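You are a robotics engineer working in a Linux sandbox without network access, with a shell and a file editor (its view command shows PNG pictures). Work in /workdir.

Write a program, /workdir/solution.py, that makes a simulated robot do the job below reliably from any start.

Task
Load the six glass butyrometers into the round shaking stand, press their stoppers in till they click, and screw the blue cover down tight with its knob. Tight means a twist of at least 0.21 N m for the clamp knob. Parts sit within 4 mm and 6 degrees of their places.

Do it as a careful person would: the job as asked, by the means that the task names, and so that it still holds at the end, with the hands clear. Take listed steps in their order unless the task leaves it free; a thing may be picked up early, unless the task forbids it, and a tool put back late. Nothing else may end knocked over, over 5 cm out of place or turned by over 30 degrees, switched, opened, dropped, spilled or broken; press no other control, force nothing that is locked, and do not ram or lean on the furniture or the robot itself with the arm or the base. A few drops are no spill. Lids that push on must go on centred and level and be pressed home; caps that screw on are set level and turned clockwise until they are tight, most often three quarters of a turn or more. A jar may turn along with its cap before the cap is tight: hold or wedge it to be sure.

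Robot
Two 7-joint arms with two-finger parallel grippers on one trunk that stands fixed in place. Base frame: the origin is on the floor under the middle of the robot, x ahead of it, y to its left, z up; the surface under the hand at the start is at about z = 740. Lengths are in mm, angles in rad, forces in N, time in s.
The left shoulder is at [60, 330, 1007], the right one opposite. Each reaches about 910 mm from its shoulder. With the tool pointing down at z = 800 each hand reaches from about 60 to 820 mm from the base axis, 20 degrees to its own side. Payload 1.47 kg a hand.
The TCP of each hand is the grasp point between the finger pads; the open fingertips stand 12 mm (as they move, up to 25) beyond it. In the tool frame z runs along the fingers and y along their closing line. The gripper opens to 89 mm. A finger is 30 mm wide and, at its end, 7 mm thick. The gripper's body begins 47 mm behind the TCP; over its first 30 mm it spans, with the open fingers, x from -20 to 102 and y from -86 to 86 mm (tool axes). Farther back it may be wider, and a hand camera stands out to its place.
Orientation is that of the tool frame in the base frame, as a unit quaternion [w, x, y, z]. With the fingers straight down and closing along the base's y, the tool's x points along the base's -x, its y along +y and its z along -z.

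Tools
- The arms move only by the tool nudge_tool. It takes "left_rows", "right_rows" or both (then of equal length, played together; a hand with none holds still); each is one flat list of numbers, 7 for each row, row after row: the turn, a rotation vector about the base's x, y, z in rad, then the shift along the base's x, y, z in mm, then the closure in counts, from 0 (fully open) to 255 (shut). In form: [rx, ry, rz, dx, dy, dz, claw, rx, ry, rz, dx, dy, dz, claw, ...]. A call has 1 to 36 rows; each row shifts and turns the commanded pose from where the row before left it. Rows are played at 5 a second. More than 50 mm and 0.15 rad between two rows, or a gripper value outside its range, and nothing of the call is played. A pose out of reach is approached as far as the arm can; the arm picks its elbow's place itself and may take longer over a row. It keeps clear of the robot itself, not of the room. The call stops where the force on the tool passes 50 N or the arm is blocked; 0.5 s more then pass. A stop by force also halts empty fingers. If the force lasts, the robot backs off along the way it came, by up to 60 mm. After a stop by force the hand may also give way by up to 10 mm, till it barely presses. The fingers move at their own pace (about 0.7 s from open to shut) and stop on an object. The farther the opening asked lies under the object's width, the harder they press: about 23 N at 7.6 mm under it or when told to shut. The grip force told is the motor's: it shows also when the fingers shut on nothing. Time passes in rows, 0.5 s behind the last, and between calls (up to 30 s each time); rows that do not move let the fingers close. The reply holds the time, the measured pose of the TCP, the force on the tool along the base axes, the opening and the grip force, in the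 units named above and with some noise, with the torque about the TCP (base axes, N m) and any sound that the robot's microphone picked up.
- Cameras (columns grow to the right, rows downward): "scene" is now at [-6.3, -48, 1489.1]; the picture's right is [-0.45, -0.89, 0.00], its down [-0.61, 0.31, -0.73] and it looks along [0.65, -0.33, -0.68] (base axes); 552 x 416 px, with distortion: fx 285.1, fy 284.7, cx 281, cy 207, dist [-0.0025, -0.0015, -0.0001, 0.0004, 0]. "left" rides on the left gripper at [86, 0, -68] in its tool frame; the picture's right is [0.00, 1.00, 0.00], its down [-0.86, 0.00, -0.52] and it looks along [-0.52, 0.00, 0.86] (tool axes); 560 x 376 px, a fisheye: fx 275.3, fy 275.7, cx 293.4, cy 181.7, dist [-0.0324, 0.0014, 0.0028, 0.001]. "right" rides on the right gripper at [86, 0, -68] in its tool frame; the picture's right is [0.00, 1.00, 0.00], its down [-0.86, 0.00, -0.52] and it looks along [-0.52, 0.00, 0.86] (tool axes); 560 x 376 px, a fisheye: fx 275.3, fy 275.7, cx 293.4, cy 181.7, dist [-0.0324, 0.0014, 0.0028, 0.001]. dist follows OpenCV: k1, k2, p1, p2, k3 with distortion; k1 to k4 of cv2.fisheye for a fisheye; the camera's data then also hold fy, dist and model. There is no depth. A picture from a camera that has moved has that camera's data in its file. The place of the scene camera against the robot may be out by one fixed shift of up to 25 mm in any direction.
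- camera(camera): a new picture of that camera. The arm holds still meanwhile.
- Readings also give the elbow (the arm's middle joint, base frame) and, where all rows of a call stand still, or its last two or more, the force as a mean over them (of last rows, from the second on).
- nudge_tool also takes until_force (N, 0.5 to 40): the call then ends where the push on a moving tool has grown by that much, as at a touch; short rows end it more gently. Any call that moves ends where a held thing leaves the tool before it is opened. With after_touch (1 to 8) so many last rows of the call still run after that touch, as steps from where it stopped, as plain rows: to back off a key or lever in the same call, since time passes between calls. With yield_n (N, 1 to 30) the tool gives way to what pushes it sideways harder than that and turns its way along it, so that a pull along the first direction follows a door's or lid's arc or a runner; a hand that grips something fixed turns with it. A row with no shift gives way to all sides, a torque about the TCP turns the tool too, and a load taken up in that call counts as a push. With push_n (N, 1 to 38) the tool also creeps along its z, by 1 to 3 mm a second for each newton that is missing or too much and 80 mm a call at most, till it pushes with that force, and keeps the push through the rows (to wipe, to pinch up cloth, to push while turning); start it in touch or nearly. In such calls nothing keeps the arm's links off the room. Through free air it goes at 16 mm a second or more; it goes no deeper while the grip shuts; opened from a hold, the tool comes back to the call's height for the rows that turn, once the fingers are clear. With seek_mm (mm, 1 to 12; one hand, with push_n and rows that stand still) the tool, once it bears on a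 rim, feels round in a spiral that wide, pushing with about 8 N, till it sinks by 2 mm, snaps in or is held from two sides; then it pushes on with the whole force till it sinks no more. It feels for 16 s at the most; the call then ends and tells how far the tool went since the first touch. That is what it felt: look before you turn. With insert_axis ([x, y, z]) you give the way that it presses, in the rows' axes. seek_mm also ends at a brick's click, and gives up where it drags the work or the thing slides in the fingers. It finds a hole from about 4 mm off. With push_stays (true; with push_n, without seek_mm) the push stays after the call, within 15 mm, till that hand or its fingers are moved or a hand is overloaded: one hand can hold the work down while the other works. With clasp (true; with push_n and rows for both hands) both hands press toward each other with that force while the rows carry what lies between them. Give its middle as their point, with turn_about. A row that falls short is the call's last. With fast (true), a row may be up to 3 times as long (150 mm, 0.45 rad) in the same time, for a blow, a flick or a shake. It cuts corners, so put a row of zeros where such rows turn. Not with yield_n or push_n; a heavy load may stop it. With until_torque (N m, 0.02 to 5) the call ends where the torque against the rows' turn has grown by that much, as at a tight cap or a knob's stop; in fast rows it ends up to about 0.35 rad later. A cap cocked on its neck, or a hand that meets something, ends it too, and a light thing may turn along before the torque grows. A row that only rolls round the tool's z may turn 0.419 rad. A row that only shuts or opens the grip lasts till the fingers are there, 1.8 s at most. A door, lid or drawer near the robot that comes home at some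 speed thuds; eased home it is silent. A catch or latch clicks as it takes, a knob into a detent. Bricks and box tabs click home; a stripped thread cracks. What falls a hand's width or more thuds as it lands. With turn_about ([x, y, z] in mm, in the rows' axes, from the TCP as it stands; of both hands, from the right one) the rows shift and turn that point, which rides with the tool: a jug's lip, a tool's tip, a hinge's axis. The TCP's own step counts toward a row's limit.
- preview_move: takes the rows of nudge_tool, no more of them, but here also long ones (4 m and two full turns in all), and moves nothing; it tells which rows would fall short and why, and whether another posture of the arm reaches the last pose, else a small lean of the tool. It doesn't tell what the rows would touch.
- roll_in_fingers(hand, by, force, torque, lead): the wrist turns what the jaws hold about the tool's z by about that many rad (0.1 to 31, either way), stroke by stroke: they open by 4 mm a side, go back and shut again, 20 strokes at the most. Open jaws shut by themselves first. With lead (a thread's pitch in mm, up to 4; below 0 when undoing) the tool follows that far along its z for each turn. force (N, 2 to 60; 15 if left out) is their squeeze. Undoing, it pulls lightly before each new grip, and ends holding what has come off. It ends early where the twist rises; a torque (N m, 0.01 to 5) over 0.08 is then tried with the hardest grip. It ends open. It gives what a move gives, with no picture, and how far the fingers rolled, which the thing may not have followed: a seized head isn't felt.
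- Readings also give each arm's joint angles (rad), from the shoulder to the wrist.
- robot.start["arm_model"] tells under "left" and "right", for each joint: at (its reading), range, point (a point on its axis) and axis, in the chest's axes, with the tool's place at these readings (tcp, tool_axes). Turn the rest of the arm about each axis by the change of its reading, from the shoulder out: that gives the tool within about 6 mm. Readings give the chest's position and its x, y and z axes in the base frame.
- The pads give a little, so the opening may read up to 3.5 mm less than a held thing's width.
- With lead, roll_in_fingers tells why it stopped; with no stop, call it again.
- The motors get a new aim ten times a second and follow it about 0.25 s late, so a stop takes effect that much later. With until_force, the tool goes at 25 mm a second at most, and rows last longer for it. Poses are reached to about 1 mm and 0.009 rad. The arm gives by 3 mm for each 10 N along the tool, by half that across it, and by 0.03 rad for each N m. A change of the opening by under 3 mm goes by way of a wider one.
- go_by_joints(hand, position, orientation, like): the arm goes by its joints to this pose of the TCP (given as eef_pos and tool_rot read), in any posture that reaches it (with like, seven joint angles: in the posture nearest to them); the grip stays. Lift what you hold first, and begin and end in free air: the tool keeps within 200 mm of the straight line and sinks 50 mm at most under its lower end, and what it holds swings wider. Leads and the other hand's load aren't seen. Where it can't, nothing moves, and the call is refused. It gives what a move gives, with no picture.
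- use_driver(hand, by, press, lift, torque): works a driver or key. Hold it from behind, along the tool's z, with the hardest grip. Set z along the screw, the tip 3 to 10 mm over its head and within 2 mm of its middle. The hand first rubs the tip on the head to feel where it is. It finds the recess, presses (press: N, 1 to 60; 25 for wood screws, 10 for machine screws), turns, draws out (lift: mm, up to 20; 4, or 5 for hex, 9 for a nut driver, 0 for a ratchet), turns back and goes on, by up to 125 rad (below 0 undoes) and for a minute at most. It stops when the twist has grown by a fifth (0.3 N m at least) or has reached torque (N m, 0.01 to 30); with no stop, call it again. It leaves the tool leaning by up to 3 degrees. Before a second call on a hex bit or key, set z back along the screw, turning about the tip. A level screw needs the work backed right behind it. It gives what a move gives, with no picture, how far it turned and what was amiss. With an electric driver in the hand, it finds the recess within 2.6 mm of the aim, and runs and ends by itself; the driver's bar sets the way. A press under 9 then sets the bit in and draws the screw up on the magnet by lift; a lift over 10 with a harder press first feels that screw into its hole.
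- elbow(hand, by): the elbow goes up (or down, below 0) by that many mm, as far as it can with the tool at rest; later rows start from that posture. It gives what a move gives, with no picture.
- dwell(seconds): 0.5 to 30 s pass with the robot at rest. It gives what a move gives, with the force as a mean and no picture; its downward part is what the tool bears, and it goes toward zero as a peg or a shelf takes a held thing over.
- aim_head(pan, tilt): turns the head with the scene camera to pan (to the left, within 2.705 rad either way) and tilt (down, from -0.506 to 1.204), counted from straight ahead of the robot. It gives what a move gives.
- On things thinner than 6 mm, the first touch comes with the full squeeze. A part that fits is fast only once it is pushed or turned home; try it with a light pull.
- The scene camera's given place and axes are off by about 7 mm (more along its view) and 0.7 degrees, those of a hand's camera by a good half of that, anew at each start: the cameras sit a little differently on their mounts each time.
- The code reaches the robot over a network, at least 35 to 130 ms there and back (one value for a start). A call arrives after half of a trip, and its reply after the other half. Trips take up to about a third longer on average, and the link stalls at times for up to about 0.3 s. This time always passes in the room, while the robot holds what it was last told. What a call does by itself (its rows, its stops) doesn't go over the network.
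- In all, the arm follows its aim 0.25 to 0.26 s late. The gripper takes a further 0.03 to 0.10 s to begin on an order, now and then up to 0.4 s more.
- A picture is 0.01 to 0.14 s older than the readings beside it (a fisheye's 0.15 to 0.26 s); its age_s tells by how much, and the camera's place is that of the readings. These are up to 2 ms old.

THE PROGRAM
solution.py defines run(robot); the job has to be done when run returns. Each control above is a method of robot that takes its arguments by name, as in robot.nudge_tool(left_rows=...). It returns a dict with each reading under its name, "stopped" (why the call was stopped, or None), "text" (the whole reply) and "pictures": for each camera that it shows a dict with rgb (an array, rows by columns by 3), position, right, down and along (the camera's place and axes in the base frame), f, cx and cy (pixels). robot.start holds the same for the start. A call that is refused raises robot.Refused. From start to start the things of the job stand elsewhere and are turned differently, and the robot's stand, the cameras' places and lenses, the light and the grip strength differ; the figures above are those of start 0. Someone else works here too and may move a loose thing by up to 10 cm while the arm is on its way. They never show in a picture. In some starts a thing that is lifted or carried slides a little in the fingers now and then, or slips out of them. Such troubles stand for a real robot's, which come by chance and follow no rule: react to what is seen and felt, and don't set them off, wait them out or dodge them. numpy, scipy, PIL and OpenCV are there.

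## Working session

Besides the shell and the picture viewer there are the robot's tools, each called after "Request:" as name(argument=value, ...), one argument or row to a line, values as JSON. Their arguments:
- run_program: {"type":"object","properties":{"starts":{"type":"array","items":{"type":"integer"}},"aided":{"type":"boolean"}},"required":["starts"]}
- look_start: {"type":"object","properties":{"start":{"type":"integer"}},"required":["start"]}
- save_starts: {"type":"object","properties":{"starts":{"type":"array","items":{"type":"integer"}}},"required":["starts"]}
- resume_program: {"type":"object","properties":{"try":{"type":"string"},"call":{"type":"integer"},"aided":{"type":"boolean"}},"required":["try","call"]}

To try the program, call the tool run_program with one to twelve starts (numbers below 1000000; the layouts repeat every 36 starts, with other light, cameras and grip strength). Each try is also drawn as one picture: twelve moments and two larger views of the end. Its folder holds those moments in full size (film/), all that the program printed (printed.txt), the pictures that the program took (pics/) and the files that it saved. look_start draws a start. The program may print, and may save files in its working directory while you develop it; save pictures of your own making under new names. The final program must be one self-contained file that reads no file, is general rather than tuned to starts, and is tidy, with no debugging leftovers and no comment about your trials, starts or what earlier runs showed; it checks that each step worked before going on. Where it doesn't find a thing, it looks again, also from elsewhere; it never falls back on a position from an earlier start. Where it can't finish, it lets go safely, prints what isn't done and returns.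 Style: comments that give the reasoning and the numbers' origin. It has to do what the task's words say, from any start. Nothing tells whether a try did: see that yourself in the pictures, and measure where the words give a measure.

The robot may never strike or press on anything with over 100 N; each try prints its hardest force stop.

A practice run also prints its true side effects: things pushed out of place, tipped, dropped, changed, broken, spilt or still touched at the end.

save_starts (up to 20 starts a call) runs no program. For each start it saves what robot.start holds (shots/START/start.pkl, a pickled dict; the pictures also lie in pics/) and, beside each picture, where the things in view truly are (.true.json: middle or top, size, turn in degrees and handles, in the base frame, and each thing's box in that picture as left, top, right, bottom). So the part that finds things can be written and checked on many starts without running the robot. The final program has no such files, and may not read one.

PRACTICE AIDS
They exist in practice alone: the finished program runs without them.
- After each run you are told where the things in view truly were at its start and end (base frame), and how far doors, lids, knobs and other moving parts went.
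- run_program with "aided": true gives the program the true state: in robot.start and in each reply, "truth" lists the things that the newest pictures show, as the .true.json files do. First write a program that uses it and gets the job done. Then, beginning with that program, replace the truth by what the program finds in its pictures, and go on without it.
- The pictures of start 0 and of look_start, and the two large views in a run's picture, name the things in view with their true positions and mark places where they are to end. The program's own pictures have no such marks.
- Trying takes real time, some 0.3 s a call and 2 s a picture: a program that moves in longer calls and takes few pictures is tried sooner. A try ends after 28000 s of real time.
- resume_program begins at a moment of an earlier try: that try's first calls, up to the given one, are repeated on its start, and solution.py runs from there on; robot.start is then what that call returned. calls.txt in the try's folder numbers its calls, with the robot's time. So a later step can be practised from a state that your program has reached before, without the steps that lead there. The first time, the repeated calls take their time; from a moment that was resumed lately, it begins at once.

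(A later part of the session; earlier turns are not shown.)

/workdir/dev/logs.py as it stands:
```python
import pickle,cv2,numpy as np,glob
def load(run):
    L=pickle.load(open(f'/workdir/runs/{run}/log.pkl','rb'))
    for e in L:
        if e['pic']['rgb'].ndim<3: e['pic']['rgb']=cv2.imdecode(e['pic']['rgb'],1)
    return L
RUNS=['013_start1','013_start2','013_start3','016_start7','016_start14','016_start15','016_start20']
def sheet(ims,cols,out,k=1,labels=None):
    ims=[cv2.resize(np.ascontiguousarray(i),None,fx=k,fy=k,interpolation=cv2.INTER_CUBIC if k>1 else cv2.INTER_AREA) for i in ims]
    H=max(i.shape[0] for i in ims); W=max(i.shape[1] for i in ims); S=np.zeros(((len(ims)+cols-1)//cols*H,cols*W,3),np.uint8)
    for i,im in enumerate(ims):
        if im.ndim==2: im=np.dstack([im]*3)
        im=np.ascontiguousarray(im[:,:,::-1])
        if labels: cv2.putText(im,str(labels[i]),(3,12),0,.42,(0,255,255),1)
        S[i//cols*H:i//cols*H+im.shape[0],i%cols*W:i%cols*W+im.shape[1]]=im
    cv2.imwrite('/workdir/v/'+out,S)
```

View /workdir/v/f1.png

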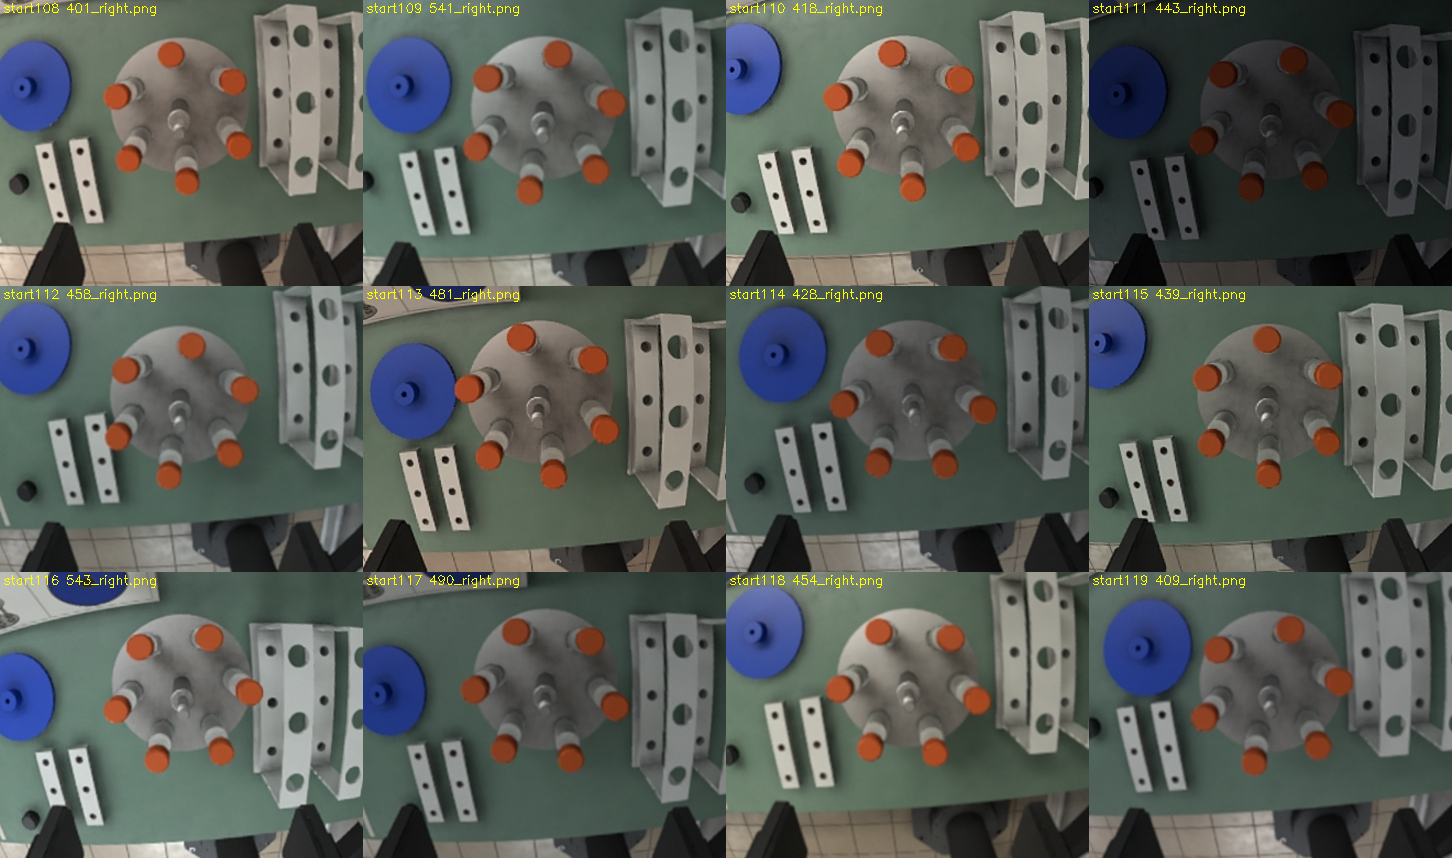

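View /workdir/v/f2.png

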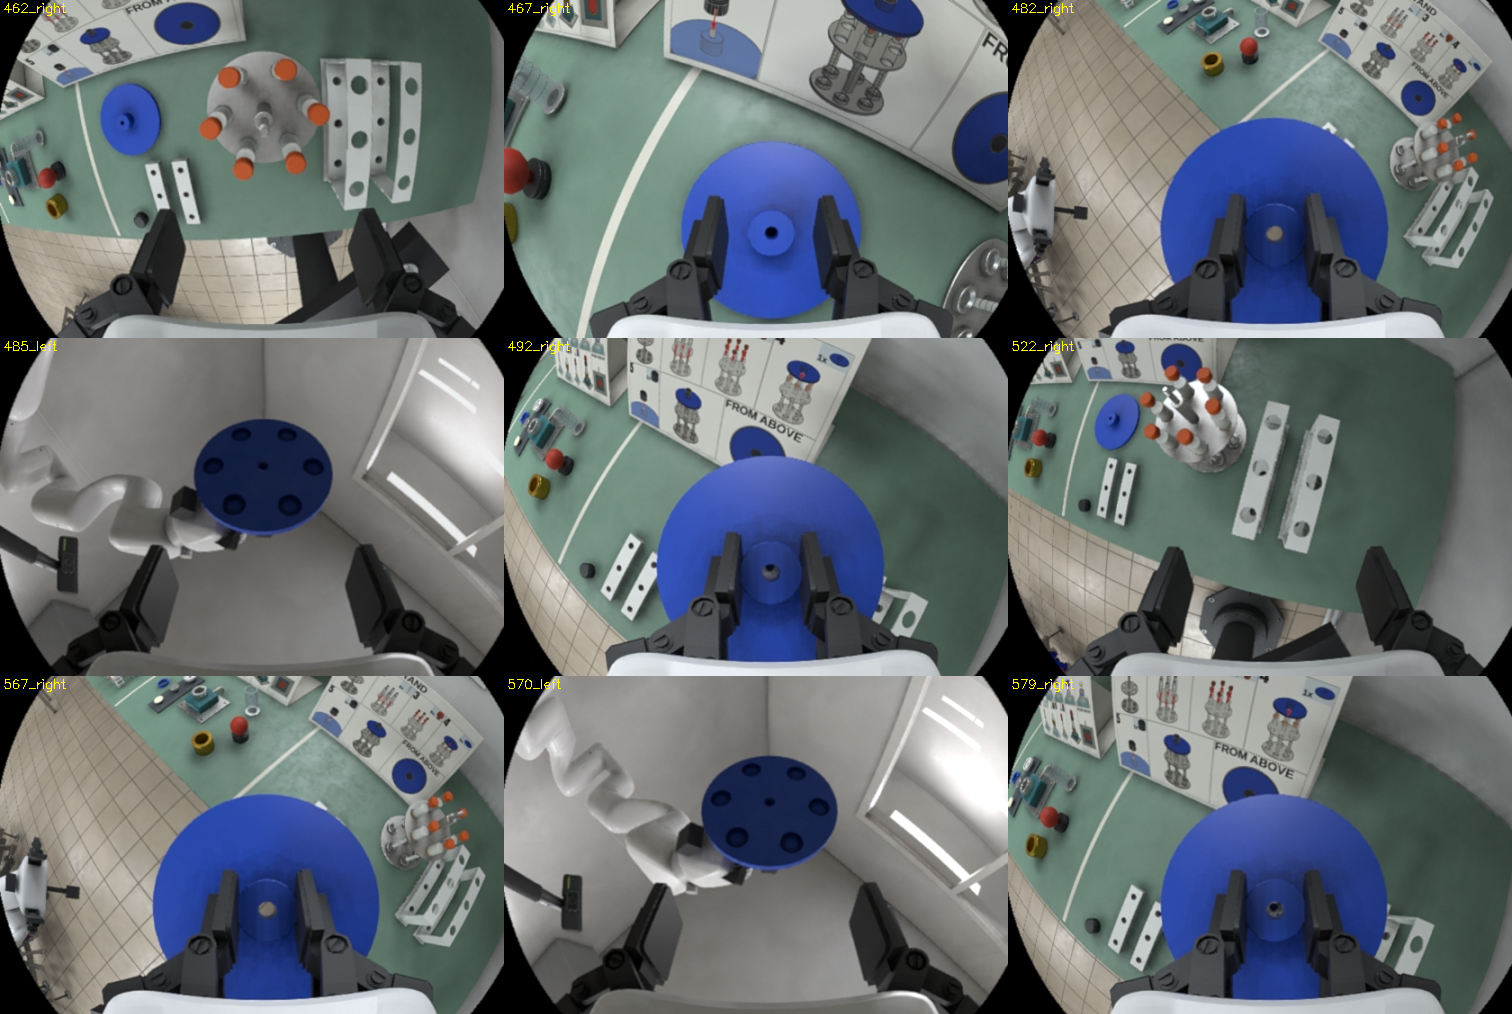

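```bash
cd /workdir/dev; python - <<'EOF'
import cv2
from logs import sheet
A='/workdir/runs/035_start109/pics/';B='/workdir/runs/035_start117/pics/'
n=[A+x for x in ['066','076','082','117']]+[B+x for x in ['071','091','096','110']]
sheet([cv2.imread(x+'_right.png')[:,:,::-1] for x in n],4,'f3.png',0.75,[x[-17:] for x in n])
EOF
cd ..; sed -n 444,466p runs/035_start116/calls.txt | tr '\n' ';'; echo; sed -n 528,536p runs/035_start116/calls.txt | tr '\n' ';'; echo; sed -n 68,90p runs/035_start109/calls.txt | tr '\n' ';'; echo;  sed -n 60,68p runs/035_start117/calls.txt | tr '\n' ';'; echo; grep -h -A14 "thread_on" runs/034_start4[0-3]/out.txt | grep -v "fit Fit" | cut -c1-200 | head -70
```

```text
444 624.8 s camera;445 625.9 s nudge_tool;446 626.7 s nudge_tool;447 631.5 s nudge_tool;448 633.4 s nudge_tool;449 634.9 s nudge_tool;450 636.2 s nudge_tool;451 637.1 s nudge_tool;452 638.0 s nudge_tool;453 639.5 s nudge_tool;454 640.6 s nudge_tool;455 641.4 s nudge_tool;456 652.5 s nudge_tool;457 653.4 s nudge_tool;458 654.2 s nudge_tool;459 655.1 s nudge_tool;460 655.9 s nudge_tool;461 659.1 s nudge_tool;462 660.3 s nudge_tool;463 661.4 s nudge_tool;464 663.0 s nudge_tool;465 665.0 s nudge_tool;466 667.8 s go_by_joints;
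528 749.1 s camera;529 750.0 s nudge_tool;530 751.0 s nudge_tool;531 751.9 s nudge_tool;532 752.7 s nudge_tool;533 760.7 s nudge_tool;534 761.8 s dwell;535 762.0 s camera;536 763.3 s nudge_tool;
68 85.0 s camera;69 85.8 s nudge_tool;70 90.4 s nudge_tool;71 91.1 s nudge_tool;72 94.0 s nudge_tool;73 95.8 s nudge_tool;74 97.1 s nudge_tool;75 98.9 s nudge_tool;76 99.8 s nudge_tool;77 100.5 s nudge_tool;78 101.2 s nudge_tool;79 102.0 s nudge_tool;80 102.7 s nudge_tool;81 107.2 s nudge_tool;82 108.0 s nudge_tool;83 108.7 s nudge_tool;84 111.5 s nudge_tool;85 113.9 s nudge_tool;86 115.1 s nudge_tool;87 116.0 s nudge_tool;88 117.3 s nudge_tool;89 118.5 s nudge_tool;90 121.0 s go_by_joints;
60 76.5 s camera;61 77.3 s nudge_tool;62 78.1 s nudge_tool;63 79.7 s nudge_tool;64 81.0 s nudge_tool;65 82.2 s nudge_tool;66 83.7 s nudge_tool;67 85.0 s nudge_tool;68 87.6 s go_by_joints;
[447 596]   thread_on 1020.0 983.5 968.5
[449 598]    lower 968.5 1.5 7
[450 600]        > nudge_tool {'until_force': 7} | row 8: touch | [] F [-0.9, 0.0, -1.5] z [655.5, -362.8, 1024.3] 
[450 600]     = lower True top [ 664.3 -367.1 1017.9] w 32.0
[451 605]       > nudge_tool {'push_n': 9, 'seek_mm': 3, 'insert_axis': [0, 0, -1]} | row 2: it sank and bears again, or is held from two sides | [] F [-1.1, 0.0, -0.4] z [653.8, -363.1, 981.8] ["righ
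[451 605]    lower 968.5 1.5 7
[452 607]        > nudge_tool {'until_force': 7} | row 4: touch | [] F [0.0, 0.1, 1.0] z [653.7, -363.1, 981.7] 
[452 607]     = lower True top [ 662.6 -367.5  975.5] w 32.0
[452 607]    = thread_on None top [ 662.6 -367.5  975.5] w 32.0
[454 608]   measure_load view
[454 608]    = measure_load True top [ 663.3 -367.5  975.3] w 32.0 TRUE [664.0, -368.0, 961.0] [945.0, 976.0] tilt 1 yaw -117.0
[456 610]   height_of cover 975.5
[458 611]    = height_of 975.4
[458 611]  set_knob
[458 611]   knob_lean
[458 611]    = knob_lean (-3.6, 0)
[458 611]   pick knob [757.9 -70. ] R(az10,t15)
[466 628]    grip knob 32 [757.2 -70.4 763. ] [756.8 -71.2 774.1] R(az10,t15)
--
[504 687]   thread_on 1013.0 1008.5 1000.0
[505 688]    lower 1000.0 1.5 7
[506 690]        > nudge_tool {'until_force': 7} | row 10: touch | [] F [-0.4, -3.5, 1.4] z [662.5, -368.7, 1013.9] 
[506 690]     = lower True top [ 662.2 -368.1 1006.8] w 32.0
[506 690]    = thread_on None top [ 662.2 -368.1 1006.8] w 32.0
[506 690]   screw_down 0
[506 690]    roll_knob
[507 755]        > roll_in_fingers {'hand': 'right', 'by': 25, 'lead': 1.25, 'torque': 0.29} |  | [] F [0.2, 0.1, 1.1] z [663.6, -368.4, 1010.1] ['fingers rolled: 19.548', 'strokes: 7']
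[508 816]        > roll_in_fingers {'hand': 'right', 'by': 25, 'lead': 1.25, 'torque': 0.29} |  | [] F [-0.1, -1.2, -0.3] z [663.7, -368.4, 1007.6] ['fingers rolled: 15.708', 'strokes: 6']
[509 840]        > roll_in_fingers {'hand': 'right', 'by': 25, 'lead': 1.25, 'torque': 0.29} | the twist at the wrist rose to the torque asked for | [] F [-0.9, 0.2, 0.6] z [663.7, -367.7, 1006.8] ['f
[509 840]     = roll_knob True
[512 846]    height_of knob 998.5
[514 848]     = height_of 999.0
[514 848]  withdraw
[516 850]  !!! Done: six butyrometers loaded and stoppered, the cover on and its knob tight.
--
[399 579]   thread_on 1020.0 983.5 968.5
[401 582]    lower 968.5 1.5 7
[402 590]        > nudge_tool {'until_force': 7} | row 36: touch | [] F [0.2, -0.1, 0.0] z [679.5, -418.4, 985.7] 
[402 590]     = lower True top [ 681.8 -418.9  975.3] w 30.3
[402 590]    = thread_on None top [ 681.8 -418.9  975.3] w 30.3
[404 591]   measure_load view
[404 591]    = measure_load True top [ 681.8 -419.   975.2] w 30.3 TRUE [682.0, -418.0, 961.0] [945.0, 976.0] tilt 0 yaw -98.0
[406 593]   height_of cover 975.5
[408 594]    = height_of 975.3
[408 594]  set_knob
[408 594]   knob_lean
[408 594]    = knob_lean (-8.1, 0)
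[408 594]   pick knob [ 903.7 -175.2] R(az10,t50)
[416 613]    grip knob 32 [ 902.7 -175.7  763. ] [ 895.5 -175.7  773.9] R(az10,t50)
--
[452 672]   thread_on 1013.0 1008.5 1000.0
[455 675]    lower 1000.0 1.5 7
[456 677]        > nudge_tool {'until_force': 7} | row 8: touch | [] F [0.8, 0.0, 0.1] z [680.3, -418.3, 1014.6] 
[456 677]     = lower True top [ 680.9 -419.4 1006.3] w 31.9
[456 677]    = thread_on None top [ 680.9 -419.4 1006.3] w 31.9
[456 677]   screw_down 0
[456 677]    roll_knob
[457 741]        > roll_in_fingers {'hand': 'right', 'by': 25, 'lead': 1.25, 'torque': 0.29} |  | [] F [0.6, 0.1, 0.1] z [682.1, -417.5, 1011.1] ['fingers rolled: 19.024', 'strokes: 7']
[458 802]        > roll_in_fingers {'hand': 'right', 'by': 25, 'lead': 1.25, 'torque': 0.29} |  | [] F [-0.4, 0.6, 0.6] z [682.0, -417.9, 1008.4] ['fingers rolled: 15.882', 'strokes: 6']
[459 827]        > roll_in_fingers {'hand': 'right', 'by': 25, 'lead': 1.25, 'torque': 0.29} | the twist at the wrist rose to the torque asked for | [] F [-0.2, -0.7, -0.4] z [681.5, -418.7, 1007.9] [
[459 827]     = roll_knob True
[462 832]    height_of knob 998.5
[464 834]     = height_of 998.2
[464 834]  withdraw
[467 837]  !!! Done: six butyrometers loaded and stoppered, the cover on and its knob tight.
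--
[404 557]   thread_on 1020.0 983.5 968.5
[405 558]    lower 968.5 1.5 7
[406 566]        > nudge_tool {'until_force': 7} | row 35: touch | [] F [-0.3, -1.5, 1.0] z [662.2, -383.2, 983.4] 
[406 566]     = lower True top [ 669.7 -383.8  974.9] w 32.0
```

View /workdir/v/f3.png

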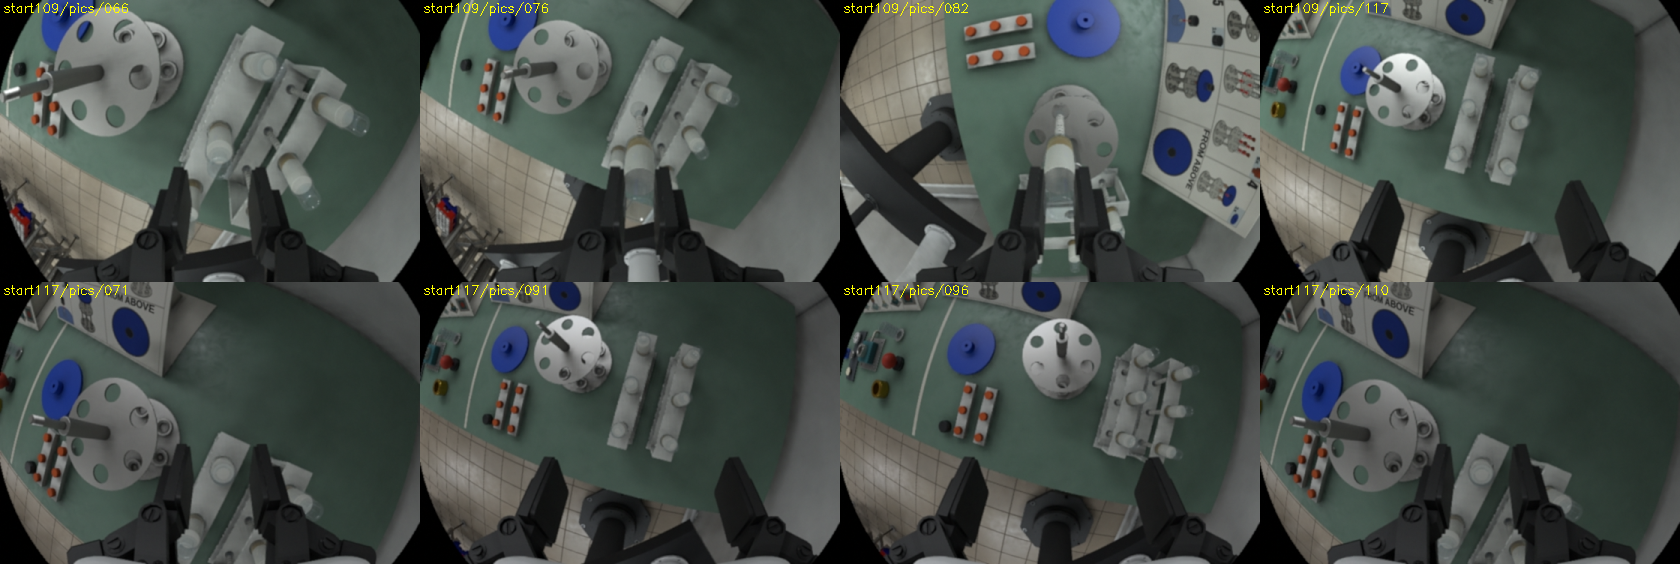

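Request:
run_program(
  starts=[120,121,122,123,124,125,126,127,128,129,130,131],
  aided=false,
)

```text
start 120: the program ran to its end; ended at 799 s after 474 calls; force stops 0; side effects: none; picture: runs/036_start120/film.png
truly, at the start (base frame, mm): shaking stand middle [697.0, -411.0, 865.0], turned -150.0 degrees; butyrometer middle [502.0, -446.0, 841.0], turned -135.0 degrees; butyrometer middle [442.0, -506.0, 841.0], turned -135.0 degrees; butyrometer middle [555.0, -499.0, 841.0], turned -135.0 degrees; butyrometer middle [495.0, -559.0, 841.0], turned -135.0 degrees; butyrometer middle [608.0, -552.0, 841.0], turned -135.0 degrees; butyrometer middle [548.0, -612.0, 841.0], turned -135.0 degrees; stand cover middle [849.0, -273.0, 755.0], turned -133.0 degrees; rubber stopper middle [646.0, -172.0, 759.0], turned -135.0 degrees; rubber stopper middle [688.0, -130.0, 759.0], turned -135.0 degrees; rubber stopper middle [682.0, -209.0, 759.0], turned -135.0 degrees; rubber stopper middle [725.0, -166.0, 759.0], turned -135.0 degrees; rubber stopper middle [719.0, -246.0, 759.0], turned -135.0 degrees; rubber stopper middle [762.0, -203.0, 759.0], turned -135.0 degrees; clamp knob middle [713.0, -85.0, 751.0], turned -139.0 degrees
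truly, at the end (base frame, mm): shaking stand middle [696.0, -411.0, 865.0], turned -152.0 degrees; butyrometer middle [740.0, -438.0, 841.0], turned -136.0 degrees; butyrometer middle [651.0, -435.0, 841.0], turned -146.0 degrees; butyrometer middle [698.0, -359.0, 841.0], turned -156.0 degrees; butyrometer middle [695.0, -464.0, 841.0], turned -86.0 degrees; butyrometer middle [742.0, -387.0, 841.0], turned 175.0 degrees; butyrometer middle [652.0, -384.0, 841.0], turned -96.0 degrees; stand cover middle [696.0, -412.0, 960.0], turned -151.0 degrees; rubber stopper middle [698.0, -359.0, 937.0], turned -147.0 degrees; rubber stopper middle [652.0, -384.0, 937.0], turned -166.0 degrees; rubber stopper middle [742.0, -387.0, 937.0], turned -127.0 degrees; rubber stopper middle [651.0, -435.0, 937.0], turned -127.0 degrees; rubber stopper middle [740.0, -438.0, 937.0], turned -137.0 degrees; rubber stopper middle [695.0, -464.0, 937.0], turned -87.0 degrees; clamp knob middle [696.0, -411.0, 987.0], turned -160.0 degrees
Done: six butyrometers loaded and stoppered, the cover on and its knob tight.

start 121: the program ran to its end; ended at 875 s after 512 calls; force stops 0; side effects: none; picture: runs/036_start121/film.png
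truly, at the start (base frame, mm): shaking stand middle [695.0, -421.0, 865.0], turned -150.0 degrees; butyrometer middle [502.0, -446.0, 841.0], turned -135.0 degrees; butyrometer middle [442.0, -506.0, 841.0], turned -135.0 degrees; butyrometer middle [555.0, -499.0, 841.0], turned -135.0 degrees; butyrometer middle [495.0, -559.0, 841.0], turned -135.0 degrees; butyrometer middle [608.0, -552.0, 841.0], turned -135.0 degrees; butyrometer middle [548.0, -612.0, 841.0], turned -135.0 degrees; stand cover middle [857.0, -255.0, 755.0], turned -135.0 degrees; rubber stopper middle [646.0, -172.0, 759.0], turned -135.0 degrees; rubber stopper middle [688.0, -130.0, 759.0], turned -135.0 degrees; rubber stopper middle [682.0, -209.0, 759.0], turned -135.0 degrees; rubber stopper middle [725.0, -166.0, 759.0], turned -135.0 degrees; rubber stopper middle [719.0, -246.0, 759.0], turned -135.0 degrees; rubber stopper middle [762.0, -203.0, 759.0], turned -135.0 degrees; clamp knob middle [739.0, -82.0, 751.0], turned -115.0 degrees
truly, at the end (base frame, mm): shaking stand middle [695.0, -421.0, 865.0], turned -150.0 degrees; butyrometer middle [695.0, -370.0, 841.0], turned -144.0 degrees; butyrometer middle [650.0, -447.0, 841.0], turned -144.0 degrees; butyrometer middle [740.0, -447.0, 841.0], turned -144.0 degrees; butyrometer middle [695.0, -472.0, 841.0], turned -85.0 degrees; butyrometer middle [740.0, -394.0, 841.0], turned 175.0 degrees; butyrometer middle [650.0, -394.0, 841.0], turned -94.0 degrees; stand cover middle [695.0, -420.0, 960.0], turned -149.0 degrees; rubber stopper middle [695.0, -370.0, 937.0], turned -145.0 degrees; rubber stopper middle [650.0, -394.0, 937.0], turned -85.0 degrees; rubber stopper middle [740.0, -394.0, 937.0], turned -125.0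 degrees; rubber stopper middle [650.0, -447.0, 937.0], turned -124.0 degrees; rubber stopper middle [740.0, -447.0, 937.0], turned -135.0 degrees; rubber stopper middle [695.0, -472.0, 937.0], turned -86.0 degrees; clamp knob middle [695.0, -421.0, 987.0], turned -95.0 degrees
Done: six butyrometers loaded and stoppered, the cover on and its knob tight.

start 122: the program ran to its end; ended at 694 s after 503 calls; force stops 0; side effects: none; picture: runs/036_start122/film.png
truly, at the start (base frame, mm): shaking stand middle [711.0, -432.0, 865.0], turned -143.0 degrees; butyrometer middle [502.0, -446.0, 841.0], turned -135.0 degrees; butyrometer middle [442.0, -506.0, 841.0], turned -135.0 degrees; butyrometer middle [555.0, -499.0, 841.0], turned -135.0 degrees; butyrometer middle [495.0, -559.0, 841.0], turned -135.0 degrees; butyrometer middle [608.0, -552.0, 841.0], turned -135.0 degrees; butyrometer middle [548.0, -612.0, 841.0], turned -135.0 degrees; stand cover middle [861.0, -284.0, 755.0], turned -149.0 degrees; rubber stopper middle [646.0, -172.0, 759.0], turned -135.0 degrees; rubber stopper middle [688.0, -130.0, 759.0], turned -135.0 degrees; rubber stopper middle [682.0, -209.0, 759.0], turned -135.0 degrees; rubber stopper middle [725.0, -166.0, 759.0], turned -135.0 degrees; rubber stopper middle [719.0, -246.0, 759.0], turned -135.0 degrees; rubber stopper middle [762.0, -203.0, 759.0], turned -135.0 degrees; clamp knob middle [801.0, -99.0, 751.0], turned -136.0 degrees
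truly, at the end (base frame, mm): shaking stand middle [711.0, -432.0, 865.0], turned -143.0 degrees; butyrometer middle [705.0, -380.0, 841.0], turned -145.0 degrees; butyrometer middle [669.0, -463.0, 841.0], turned -135.0 degrees; butyrometer middle [760.0, -453.0, 841.0], turned -134.0 degrees; butyrometer middle [663.0, -411.0, 841.0], turned -85.0 degrees; butyrometer middle [753.0, -401.0, 841.0], turned -174.0 degrees; butyrometer middle [718.0, -483.0, 841.0], turned -92.0 degrees; stand cover middle [712.0, -432.0, 960.0], turned -143.0 degrees; rubber stopper middle [669.0, -463.0, 937.0], turned -116.0 degrees; rubber stopper middle [663.0, -411.0, 937.0], turned -115.0 degrees; rubber stopper middle [753.0, -401.0, 937.0], turned -115.0 degrees; rubber stopper middle [705.0, -380.0, 937.0], turned -165.0 degrees; rubber stopper middle [760.0, -453.0, 937.0], turned -135.0 degrees; rubber stopper middle [718.0, -483.0, 937.0], turned -155.0 degrees; clamp knob middle [801.0, -99.0, 751.0], turned -136.0 degrees
Trouble: the cover is not where it was
Trouble: the right hand doesn't get to its place
Trouble: the right hand doesn't get to its place
Trouble: the right hand doesn't get to its place
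Trouble: the right hand doesn't get to its place
Trouble: the right hand doesn't get to its place
Not done: 1 knob(s) to put in, the knob to tighten.

start 123: the program ran to its end; ended at 904 s after 539 calls; force stops 0; side effects: none; picture: runs/036_start123/film.png
truly, at the start (base frame, mm): shaking stand middle [655.0, -370.0, 865.0], turned -121.0 degrees; butyrometer middle [502.0, -446.0, 841.0], turned -135.0 degrees; butyrometer middle [442.0, -506.0, 841.0], turned -135.0 degrees; butyrometer middle [555.0, -499.0, 841.0], turned -135.0 degrees; butyrometer middle [495.0, -559.0, 841.0], turned -135.0 degrees; butyrometer middle [608.0, -552.0, 841.0], turned -135.0 degrees; butyrometer middle [548.0, -612.0, 841.0], turned -135.0 degrees; stand cover middle [862.0, -269.0, 755.0], turned -144.0 degrees; rubber stopper middle [646.0, -172.0, 759.0], turned -135.0 degrees; rubber stopper middle [688.0, -130.0, 759.0], turned -135.0 degrees; rubber stopper middle [682.0, -209.0, 759.0], turned -135.0 degrees; rubber stopper middle [725.0, -166.0, 759.0], turned -135.0 degrees; rubber stopper middle [719.0, -246.0, 759.0], turned -135.0 degrees; rubber stopper middle [762.0, -203.0, 759.0], turned -135.0 degrees; clamp knob middle [911.0, -149.0, 751.0], turned -157.0 degrees
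truly, at the end (base frame, mm): shaking stand middle [634.0, -417.0, 865.0], turned -124.0 degrees; butyrometer middle [582.0, -413.0, 841.0], turned -65.0 degrees; butyrometer middle [663.0, -373.0, 841.0], turned -85.0 degrees; butyrometer middle [611.0, -371.0, 841.0], turned -126.0 degrees; butyrometer middle [605.0, -460.0, 841.0], turned -125.0 degrees; stand cover middle [634.0, -417.0, 960.0], turned -125.0 degrees; rubber stopper middle [663.0, -373.0, 937.0], turned 175.0 degrees; rubber stopper middle [582.0, -413.0, 937.0], turned -145.0 degrees; rubber stopper middle [656.0, -464.0, 937.0], turned 165.0 degrees; rubber stopper middle [611.0, -371.0, 937.0], turned -146.0 degrees; rubber stopper middle [686.0, -420.0, 937.0], turned -146.0 degrees; rubber stopper middle [605.0, -460.0, 937.0], turned -95.0 degrees; clamp knob middle [634.0, -417.0, 987.0], turned 176.0 degrees
Trouble: the views of the stand don't agree
Done: six butyrometers loaded and stoppered, the cover on and its knob tight.

start 124: the program ran to its end; ended at 857 s after 511 calls; force stops 0; side effects: none; picture: runs/036_start124/film.png
truly, at the start (base frame, mm): shaking stand middle [637.0, -399.0, 865.0], turned -125.0 degrees; butyrometer middle [502.0, -446.0, 841.0], turned -135.0 degrees; butyrometer middle [442.0, -506.0, 841.0], turned -135.0 degrees; butyrometer middle [555.0, -499.0, 841.0], turned -135.0 degrees; butyrometer middle [495.0, -559.0, 841.0], turned -135.0 degrees; butyrometer middle [608.0, -552.0, 841.0], turned -135.0 degrees; butyrometer middle [548.0, -612.0, 841.0], turned -135.0 degrees; stand cover middle [883.0, -298.0, 755.0], turned -152.0 degrees; rubber stopper middle [646.0, -172.0, 759.0], turned -135.0 degrees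; rubber stopper middle [688.0, -130.0, 759.0], turned -135.0 degrees; rubber stopper middle [682.0, -209.0, 759.0], turned -135.0 degrees; rubber stopper middle [725.0, -166.0, 759.0], turned -135.0 degrees; rubber stopper middle [719.0, -246.0, 759.0], turned -135.0 degrees; rubber stopper middle [762.0, -203.0, 759.0], turned -135.0 degrees; clamp knob middle [832.0, -103.0, 751.0], turned -151.0 degrees
truly, at the end (base frame, mm): shaking stand middle [637.0, -399.0, 865.0], turned -125.0 degrees; butyrometer middle [585.0, -395.0, 841.0], turned -65.0 degrees; butyrometer middle [667.0, -356.0, 841.0], turned -85.0 degrees; butyrometer middle [660.0, -447.0, 841.0], turned 175.0 degrees; butyrometer middle [616.0, -352.0, 841.0], turned -123.0 degrees; butyrometer middle [608.0, -442.0, 841.0], turned -125.0 degrees; stand cover middle [638.0, -399.0, 960.0], turned -125.0 degrees; rubber stopper middle [667.0, -356.0, 937.0], turned 160.0 degrees; rubber stopper middle [585.0, -395.0, 937.0], turned -145.0 degrees; rubber stopper middle [660.0, -447.0, 937.0], turned 155.0 degrees; rubber stopper middle [616.0, -352.0, 937.0], turned -145.0 degrees; rubber stopper middle [690.0, -404.0, 937.0], turned -146.0 degrees; rubber stopper middle [608.0, -442.0, 937.0], turned -95.0 degrees; clamp knob middle [637.0, -399.0, 987.0], turned -149.0 degrees
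Trouble: the butyrometer is not in the fingers
Done: six butyrometers loaded and stoppered, the cover on and its knob tight.

start 125: the program ran to its end; ended at 1109 s after 701 calls; force stops 0; side effects: none; picture: runs/036_start125/film.png
truly, at the start (base frame, mm): shaking stand middle [654.0, -396.0, 865.0], turned -139.0 degrees; butyrometer middle [502.0, -446.0, 841.0], turned -135.0 degrees; butyrometer middle [442.0, -506.0, 841.0], turned -135.0 degrees; butyrometer middle [555.0, -499.0, 841.0], turned -135.0 degrees; butyrometer middle [495.0, -559.0, 841.0], turned -135.0 degrees; butyrometer middle [608.0, -552.0, 841.0], turned -135.0 degrees; butyrometer middle [548.0, -612.0, 841.0], turned -135.0 degrees; stand cover middle [810.0, -302.0, 755.0], turned -139.0 degrees; rubber stopper middle [646.0, -172.0, 759.0], turned -135.0 degrees; rubber stopper middle [688.0, -130.0, 759.0], turned -135.0 degrees; rubber stopper middle [682.0, -209.0, 759.0], turned -135.0 degrees; rubber stopper middle [725.0, -166.0, 759.0], turned -135.0 degrees; rubber stopper middle [719.0, -246.0, 759.0], turned -135.0 degrees; rubber stopper middle [762.0, -203.0, 759.0], turned -135.0 degrees; clamp knob middle [757.0, -79.0, 751.0], turned -144.0 degrees
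truly, at the end (base frame, mm): shaking stand middle [654.0, -396.0, 865.0], turned -139.0 degrees; butyrometer middle [644.0, -345.0, 841.0], turned -135.0 degrees; butyrometer middle [694.0, -362.0, 841.0], turned -84.0 degrees; butyrometer middle [605.0, -379.0, 841.0], turned -83.0 degrees; butyrometer middle [702.0, -413.0, 841.0], turned -135.0 degrees; butyrometer middle [614.0, -430.0, 841.0], turned -134.0 degrees; stand cover middle [654.0, -395.0, 960.0], turned -79.0 degrees; rubber stopper middle [644.0, -345.0, 937.0], turned -142.0 degrees; rubber stopper middle [605.0, -379.0, 937.0], turned -135.0 degrees; rubber stopper middle [694.0, -362.0, 937.0], turned -55.0 degrees; rubber stopper middle [614.0, -430.0, 937.0], turned -135.0 degrees; rubber stopper middle [702.0, -413.0, 937.0], turned -137.0 degrees; rubber stopper middle [663.0, -446.0, 937.0], turned -157.0 degrees; clamp knob middle [654.0, -396.0, 987.0], turned -125.0 degrees
Trouble: the butyrometer is not in the fingers
Trouble: the stopper is not in the fingers
Trouble: the cover doesn't settle on the stoppers
Done: six butyrometers loaded and stoppered, the cover on and its knob tight.

start 126: the program ran to its end; ended at 826 s after 470 calls; force stops 0; side effects: none; picture: runs/036_start126/film.png
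truly, at the start (base frame, mm): shaking stand middle [651.0, -391.0, 865.0], turned -140.0 degrees; butyrometer middle [502.0, -446.0, 841.0], turned -135.0 degrees; butyrometer middle [442.0, -506.0, 841.0], turned -135.0 degrees; butyrometer middle [555.0, -499.0, 841.0], turned -135.0 degrees; butyrometer middle [495.0, -559.0, 841.0], turned -135.0 degrees; butyrometer middle [608.0, -552.0, 841.0], turned -135.0 degrees; butyrometer middle [548.0, -612.0, 841.0], turned -135.0 degrees; stand cover middle [852.0, -309.0, 755.0], turned -161.0 degrees; rubber stopper middle [646.0, -172.0, 759.0], turned -135.0 degrees; rubber stopper middle [688.0, -130.0, 759.0], turned -135.0 degrees; rubber stopper middle [682.0, -209.0, 759.0], turned -135.0 degrees; rubber stopper middle [725.0, -166.0, 759.0], turned -135.0 degrees; rubber stopper middle [719.0, -246.0, 759.0], turned -135.0 degrees; rubber stopper middle [762.0, -203.0, 759.0], turned -135.0 degrees; clamp knob middle [755.0, -118.0, 751.0], turned -147.0 degrees
truly, at the end (base frame, mm): shaking stand middle [651.0, -392.0, 865.0], turned -140.0 degrees; butyrometer middle [643.0, -341.0, 841.0], turned -144.0 degrees; butyrometer middle [691.0, -358.0, 841.0], turned -94.0 degrees; butyrometer middle [602.0, -374.0, 841.0], turned -85.0 degrees; butyrometer middle [700.0, -410.0, 841.0], turned -134.0 degrees; butyrometer middle [611.0, -425.0, 841.0], turned -132.0 degrees; stand cover middle [651.0, -392.0, 960.0], turned -138.0 degrees; rubber stopper middle [642.0, -341.0, 937.0], turned -135.0 degrees; rubber stopper middle [602.0, -374.0, 937.0], turned -135.0 degrees; rubber stopper middle [691.0, -358.0, 937.0], turned -55.0 degrees; rubber stopper middle [611.0, -425.0, 937.0], turned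 -133.0 degrees; rubber stopper middle [700.0, -410.0, 937.0], turned -116.0 degrees; rubber stopper middle [660.0, -443.0, 937.0], turned -75.0 degrees; clamp knob middle [651.0, -392.0, 987.0], turned -166.0 degrees
Done: six butyrometers loaded and stoppered, the cover on and its knob tight.

start 127: the program ran to its end; ended at 856 s after 490 calls; force stops 0; side effects: none; picture: runs/036_start127/film.png
truly, at the start (base frame, mm): shaking stand middle [679.0, -397.0, 865.0], turned -152.0 degrees; butyrometer middle [502.0, -446.0, 841.0], turned -135.0 degrees; butyrometer middle [442.0, -506.0, 841.0], turned -135.0 degrees; butyrometer middle [555.0, -499.0, 841.0], turned -135.0 degrees; butyrometer middle [495.0, -559.0, 841.0], turned -135.0 degrees; butyrometer middle [608.0, -552.0, 841.0], turned -135.0 degrees; butyrometer middle [548.0, -612.0, 841.0], turned -135.0 degrees; stand cover middle [884.0, -269.0, 755.0], turned -132.0 degrees; rubber stopper middle [646.0, -172.0, 759.0], turned -135.0 degrees; rubber stopper middle [688.0, -130.0, 759.0], turned -135.0 degrees; rubber stopper middle [682.0, -209.0, 759.0], turned -135.0 degrees; rubber stopper middle [725.0, -166.0, 759.0], turned -135.0 degrees; rubber stopper middle [719.0, -246.0, 759.0], turned -135.0 degrees; rubber stopper middle [762.0, -203.0, 759.0], turned -135.0 degrees; clamp knob middle [766.0, -106.0, 751.0], turned -161.0 degrees
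truly, at the end (base frame, mm): shaking stand middle [679.0, -397.0, 865.0], turned -152.0 degrees; butyrometer middle [723.0, -423.0, 841.0], turned -55.0 degrees; butyrometer middle [633.0, -422.0, 841.0], turned -145.0 degrees; butyrometer middle [724.0, -373.0, 841.0], turned 175.0 degrees; butyrometer middle [634.0, -370.0, 841.0], turned -95.0 degrees; butyrometer middle [680.0, -344.0, 841.0], turned -155.0 degrees; butyrometer middle [677.0, -448.0, 841.0], turned -84.0 degrees; stand cover middle [679.0, -397.0, 960.0], turned -91.0 degrees; rubber stopper middle [680.0, -344.0, 937.0], turned -166.0 degrees; rubber stopper middle [634.0, -370.0, 937.0], turned -85.0 degrees; rubber stopper middle [724.0, -373.0, 937.0], turned -76.0 degrees; rubber stopper middle [633.0, -422.0, 937.0], turned -126.0 degrees; rubber stopper middle [723.0, -423.0, 937.0], turned -109.0 degrees; rubber stopper middle [677.0, -448.0, 937.0], turned -85.0 degrees; clamp knob middle [679.0, -397.0, 987.0], turned -139.0 degrees
Done: six butyrometers loaded and stoppered, the cover on and its knob tight.

start 128: the program ran to its end; ended at 788 s after 431 calls; force stops 0; side effects: none; picture: runs/036_start128/film.png
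truly, at the start (base frame, mm): shaking stand middle [718.0, -400.0, 865.0], turned -136.0 degrees; butyrometer middle [502.0, -446.0, 841.0], turned -135.0 degrees; butyrometer middle [442.0, -506.0, 841.0], turned -135.0 degrees; butyrometer middle [555.0, -499.0, 841.0], turned -135.0 degrees; butyrometer middle [495.0, -559.0, 841.0], turned -135.0 degrees; butyrometer middle [608.0, -552.0, 841.0], turned -135.0 degrees; butyrometer middle [548.0, -612.0, 841.0], turned -135.0 degrees; stand cover middle [864.0, -245.0, 755.0], turned -135.0 degrees; rubber stopper middle [646.0, -172.0, 759.0], turned -135.0 degrees; rubber stopper middle [688.0, -130.0, 759.0], turned -135.0 degrees; rubber stopper middle [682.0, -209.0, 759.0], turned -135.0 degrees; rubber stopper middle [725.0, -166.0, 759.0], turned -135.0 degrees; rubber stopper middle [719.0, -246.0, 759.0], turned -135.0 degrees; rubber stopper middle [762.0, -203.0, 759.0], turned -135.0 degrees; clamp knob middle [780.0, -102.0, 751.0], turned -112.0 degrees
truly, at the end (base frame, mm): shaking stand middle [719.0, -400.0, 865.0], turned -136.0 degrees; butyrometer middle [706.0, -350.0, 841.0], turned -135.0 degrees; butyrometer middle [681.0, -436.0, 841.0], turned -135.0 degrees; butyrometer middle [668.0, -385.0, 841.0], turned -75.0 degrees; stand cover middle [719.0, -399.0, 960.0], turned -136.0 degrees; rubber stopper middle [681.0, -436.0, 937.0], turned -106.0 degrees; rubber stopper middle [668.0, -385.0, 937.0], turned -155.0 degrees; rubber stopper middle [756.0, -363.0, 937.0], turned -106.0 degrees; rubber stopper middle [706.0, -350.0, 937.0], turned -155.0 degrees; rubber stopper middle [769.0, -414.0, 937.0], turned -135.0 degrees; rubber stopper middle [732.0, -450.0, 937.0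], turned -155.0 degrees; clamp knob middle [719.0, -400.0, 987.0], turned -91.0 degrees
Done: six butyrometers loaded and stoppered, the cover on and its knob tight.

start 129: the program ran to its end; ended at 816 s after 474 calls; force stops 0; side effects: none; picture: runs/036_start129/film.png
truly, at the start (base frame, mm): shaking stand middle [654.0, -389.0, 865.0], turned -138.0 degrees; butyrometer middle [502.0, -446.0, 841.0], turned -135.0 degrees; butyrometer middle [442.0, -506.0, 841.0], turned -135.0 degrees; butyrometer middle [555.0, -499.0, 841.0], turned -135.0 degrees; butyrometer middle [495.0, -559.0, 841.0], turned -135.0 degrees; butyrometer middle [608.0, -552.0, 841.0], turned -135.0 degrees; butyrometer middle [548.0, -612.0, 841.0], turned -135.0 degrees; stand cover middle [856.0, -289.0, 755.0], turned -128.0 degrees; rubber stopper middle [646.0, -172.0, 759.0], turned -135.0 degrees; rubber stopper middle [688.0, -130.0, 759.0], turned -135.0 degrees; rubber stopper middle [682.0, -209.0, 759.0], turned -135.0 degrees; rubber stopper middle [725.0, -166.0, 759.0], turned -135.0 degrees; rubber stopper middle [719.0, -246.0, 759.0], turned -135.0 degrees; rubber stopper middle [762.0, -203.0, 759.0], turned -135.0 degrees; clamp knob middle [808.0, -158.0, 751.0], turned -169.0 degrees
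truly, at the end (base frame, mm): shaking stand middle [654.0, -389.0, 865.0], turned -138.0 degrees; butyrometer middle [642.0, -338.0, 841.0], turned -134.0 degrees; butyrometer middle [693.0, -355.0, 841.0], turned -95.0 degrees; butyrometer middle [604.0, -374.0, 841.0], turned -75.0 degrees; butyrometer middle [703.0, -405.0, 841.0], turned -135.0 degrees; butyrometer middle [615.0, -424.0, 841.0], turned -134.0 degrees; stand cover middle [653.0, -389.0, 960.0], turned -78.0 degrees; rubber stopper middle [642.0, -338.0, 937.0], turned -135.0 degrees; rubber stopper middle [604.0, -374.0, 937.0], turned 165.0 degrees; rubber stopper middle [693.0, -354.0, 937.0], turned -55.0 degrees; rubber stopper middle [615.0, -424.0, 937.0], turned -125.0 degrees; rubber stopper middle [703.0, -405.0, 937.0], turned -116.0 degrees; clamp knob middle [654.0, -389.0, 987.0], turned -151.0 degrees
Done: six butyrometers loaded and stoppered, the cover on and its knob tight.

start 130: the program ran to its end; ended at 902 s after 532 calls; force stops 0; side effects: none; picture: runs/036_start130/film.png
truly, at the start (base frame, mm): shaking stand middle [707.0, -418.0, 865.0], turned -130.0 degrees; butyrometer middle [502.0, -446.0, 841.0], turned -135.0 degrees; butyrometer middle [442.0, -506.0, 841.0], turned -135.0 degrees; butyrometer middle [555.0, -499.0, 841.0], turned -135.0 degrees; butyrometer middle [495.0, -559.0, 841.0], turned -135.0 degrees; butyrometer middle [608.0, -552.0, 841.0], turned -135.0 degrees; butyrometer middle [548.0, -612.0, 841.0], turned -135.0 degrees; stand cover middle [828.0, -280.0, 755.0], turned -133.0 degrees; rubber stopper middle [646.0, -172.0, 759.0], turned -135.0 degrees; rubber stopper middle [688.0, -130.0, 759.0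], turned -135.0 degrees; rubber stopper middle [682.0, -209.0, 759.0], turned -135.0 degrees; rubber stopper middle [725.0, -166.0, 759.0], turned -135.0 degrees; rubber stopper middle [719.0, -246.0, 759.0], turned -135.0 degrees; rubber stopper middle [762.0, -203.0, 759.0], turned -135.0 degrees; clamp knob middle [855.0, -124.0, 751.0], turned -103.0 degrees
truly, at the end (base frame, mm): shaking stand middle [707.0, -418.0, 865.0], turned -130.0 degrees; butyrometer middle [690.0, -370.0, 841.0], turned -132.0 degrees; butyrometer middle [674.0, -459.0, 841.0], turned -125.0 degrees; butyrometer middle [759.0, -427.0, 841.0], turned -125.0 degrees; butyrometer middle [655.0, -409.0, 841.0], turned 174.0 degrees; butyrometer middle [740.0, -379.0, 841.0], turned -165.0 degrees; stand cover middle [707.0, -419.0, 960.0], turned -131.0 degrees; rubber stopper middle [674.0, -459.0, 937.0], turned -125.0 degrees; rubber stopper middle [655.0, -409.0, 937.0], turned 174.0 degrees; rubber stopper middle [740.0, -379.0, 937.0], turned -114.0 degrees; rubber stopper middle [690.0, -370.0, 937.0], turned -145.0 degrees; rubber stopper middle [759.0, -427.0, 937.0], turned -136.0 degrees; rubber stopper middle [725.0, -467.0, 937.0], turned -145.0 degrees; clamp knob middle [707.0, -418.0, 987.0], turned -85.0 degrees
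Trouble: the butyrometer doesn't go down into the stand
Done: six butyrometers loaded and stoppered, the cover on and its knob tight.

start 131: the program ran to its end; ended at 815 s after 457 calls; force stops 0; side effects: none; picture: runs/036_start131/film.png
truly, at the start (base frame, mm): shaking stand middle [659.0, -373.0, 865.0], turned -141.0 degrees; butyrometer middle [502.0, -446.0, 841.0], turned -135.0 degrees; butyrometer middle [442.0, -506.0, 841.0], turned -135.0 degrees; butyrometer middle [555.0, -499.0, 841.0], turned -135.0 degrees; butyrometer middle [495.0, -559.0, 841.0], turned -135.0 degrees; butyrometer middle [608.0, -552.0, 841.0], turned -135.0 degrees; butyrometer middle [548.0, -612.0, 841.0], turned -135.0 degrees; stand cover middle [854.0, -281.0, 755.0], turned -116.0 degrees; rubber stopper middle [646.0, -172.0, 759.0], turned -135.0 degrees; rubber stopper middle [688.0, -130.0, 759.0], turned -135.0 degrees; rubber stopper middle [682.0, -209.0, 759.0], turned -135.0 degrees; rubber stopper middle [725.0, -166.0, 759.0], turned -135.0 degrees; rubber stopper middle [719.0, -246.0, 759.0], turned -135.0 degrees; rubber stopper middle [762.0, -203.0, 759.0], turned -135.0 degrees; clamp knob middle [784.0, -115.0, 751.0], turned -123.0 degrees
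truly, at the end (base frame, mm): shaking stand middle [659.0, -373.0, 865.0], turned -141.0 degrees; butyrometer middle [652.0, -321.0, 841.0], turned -145.0 degrees; butyrometer middle [700.0, -341.0, 841.0], turned -95.0 degrees; butyrometer middle [611.0, -354.0, 841.0], turned -85.0 degrees; butyrometer middle [707.0, -392.0, 841.0], turned -130.0 degrees; butyrometer middle [619.0, -406.0, 841.0], turned -133.0 degrees; stand cover middle [660.0, -373.0, 960.0], turned -82.0 degrees; rubber stopper middle [652.0, -321.0, 937.0], turned -135.0 degrees; rubber stopper middle [611.0, -354.0, 937.0], turned -75.0 degrees; rubber stopper middle [700.0, -341.0, 937.0], turned -55.0 degrees; rubber stopper middle [707.0, -392.0, 937.0], turned -95.0 degrees; rubber stopper middle [668.0, -424.0, 937.0], turned -75.0 degrees; clamp knob middle [659.0, -373.0, 987.0], turned -104.0 degrees
Done: six butyrometers loaded and stoppered, the cover on and its knob tight.
```

```bash
cd /workdir; tail -n +425 runs/036_start122/calls.txt | tr '\n' ';'; echo; ls runs/036_start122/pics | grep png | tail -16 | tr '\n' ' '; ls runs/036_start122/film
```

```text
425 592.0 s dwell;426 592.1 s camera;427 593.3 s nudge_tool;428 594.3 s nudge_tool;429 595.4 s dwell;430 595.5 s camera;431 599.8 s nudge_tool;432 601.1 s nudge_tool;433 602.2 s dwell;434 602.3 s camera;435 604.3 s nudge_tool;436 605.5 s nudge_tool;437 606.8 s nudge_tool;438 607.6 s nudge_tool;439 608.7 s dwell;440 608.8 s camera;441 610.8 s nudge_tool;442 612.2 s nudge_tool;443 613.0 s nudge_tool;444 622.4 s nudge_tool;445 623.1 s nudge_tool;446 624.2 s dwell;447 624.3 s camera;448 625.5 s nudge_tool;449 627.3 s nudge_tool;450 628.1 s nudge_tool;451 629.5 s nudge_tool;452 630.8 s nudge_tool;453 632.8 s nudge_tool;454 635.6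 s nudge_tool;455 636.9 s nudge_tool;456 637.9 s nudge_tool;457 638.7 s nudge_tool;458 639.8 s dwell;459 639.9 s camera;460 641.6 s nudge_tool;461 642.6 s dwell;462 642.8 s camera;463 644.4 s nudge_tool;464 646.0 s nudge_tool;465 647.0 s nudge_tool;466 648.0 s nudge_tool;467 648.8 s nudge_tool;468 650.0 s nudge_tool;469 651.2 s nudge_tool;470 652.7 s nudge_tool;471 653.8 s dwell;472 653.9 s camera;473 655.0 s nudge_tool;474 655.8 s nudge_tool;475 663.6 s nudge_tool;476 664.7 s dwell;477 664.8 s camera;478 666.1 s nudge_tool;479 667.2 s nudge_tool;480 668.3 s dwell;481 668.4 s camera;482 670.2 s nudge_tool;483 671.9 s nudge_tool;484 673.6 s nudge_tool;485 675.2 s nudge_tool;486 676.0 s nudge_tool;487 678.1 s nudge_tool;488 679.7 s nudge_tool;489 680.9 s nudge_tool;490 681.7 s nudge_tool;491 682.5 s nudge_tool;492 683.3 s nudge_tool;493 684.5 s nudge_tool;494 685.3 s nudge_tool;495 686.1 s nudge_tool;496 686.9 s nudge_tool;497 688.1 s nudge_tool;498 688.9 s nudge_tool;499 689.7 s nudge_tool;500 690.5 s nudge_tool;501 691.7 s nudge_tool;502 693.1 s nudge_tool;503 694.0 s nudge_tool;
418_right.png 430_right.png 448_right.png 453_right.png 458_right.png 469_right.png 473_right.png 477_right.png 481_right.png 487_right.png 495_right.png 507_right.png 510_left.png 521_right.png 526_right.png 530_right.png 00_0s.png
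01_22s.png
02_56s.png
03_90s.png
04_129s.png
05_163s.png
06_231s.png
07_287s.png
08_401s.png
09_494s.png
10_646s.png
11_694s.png
```

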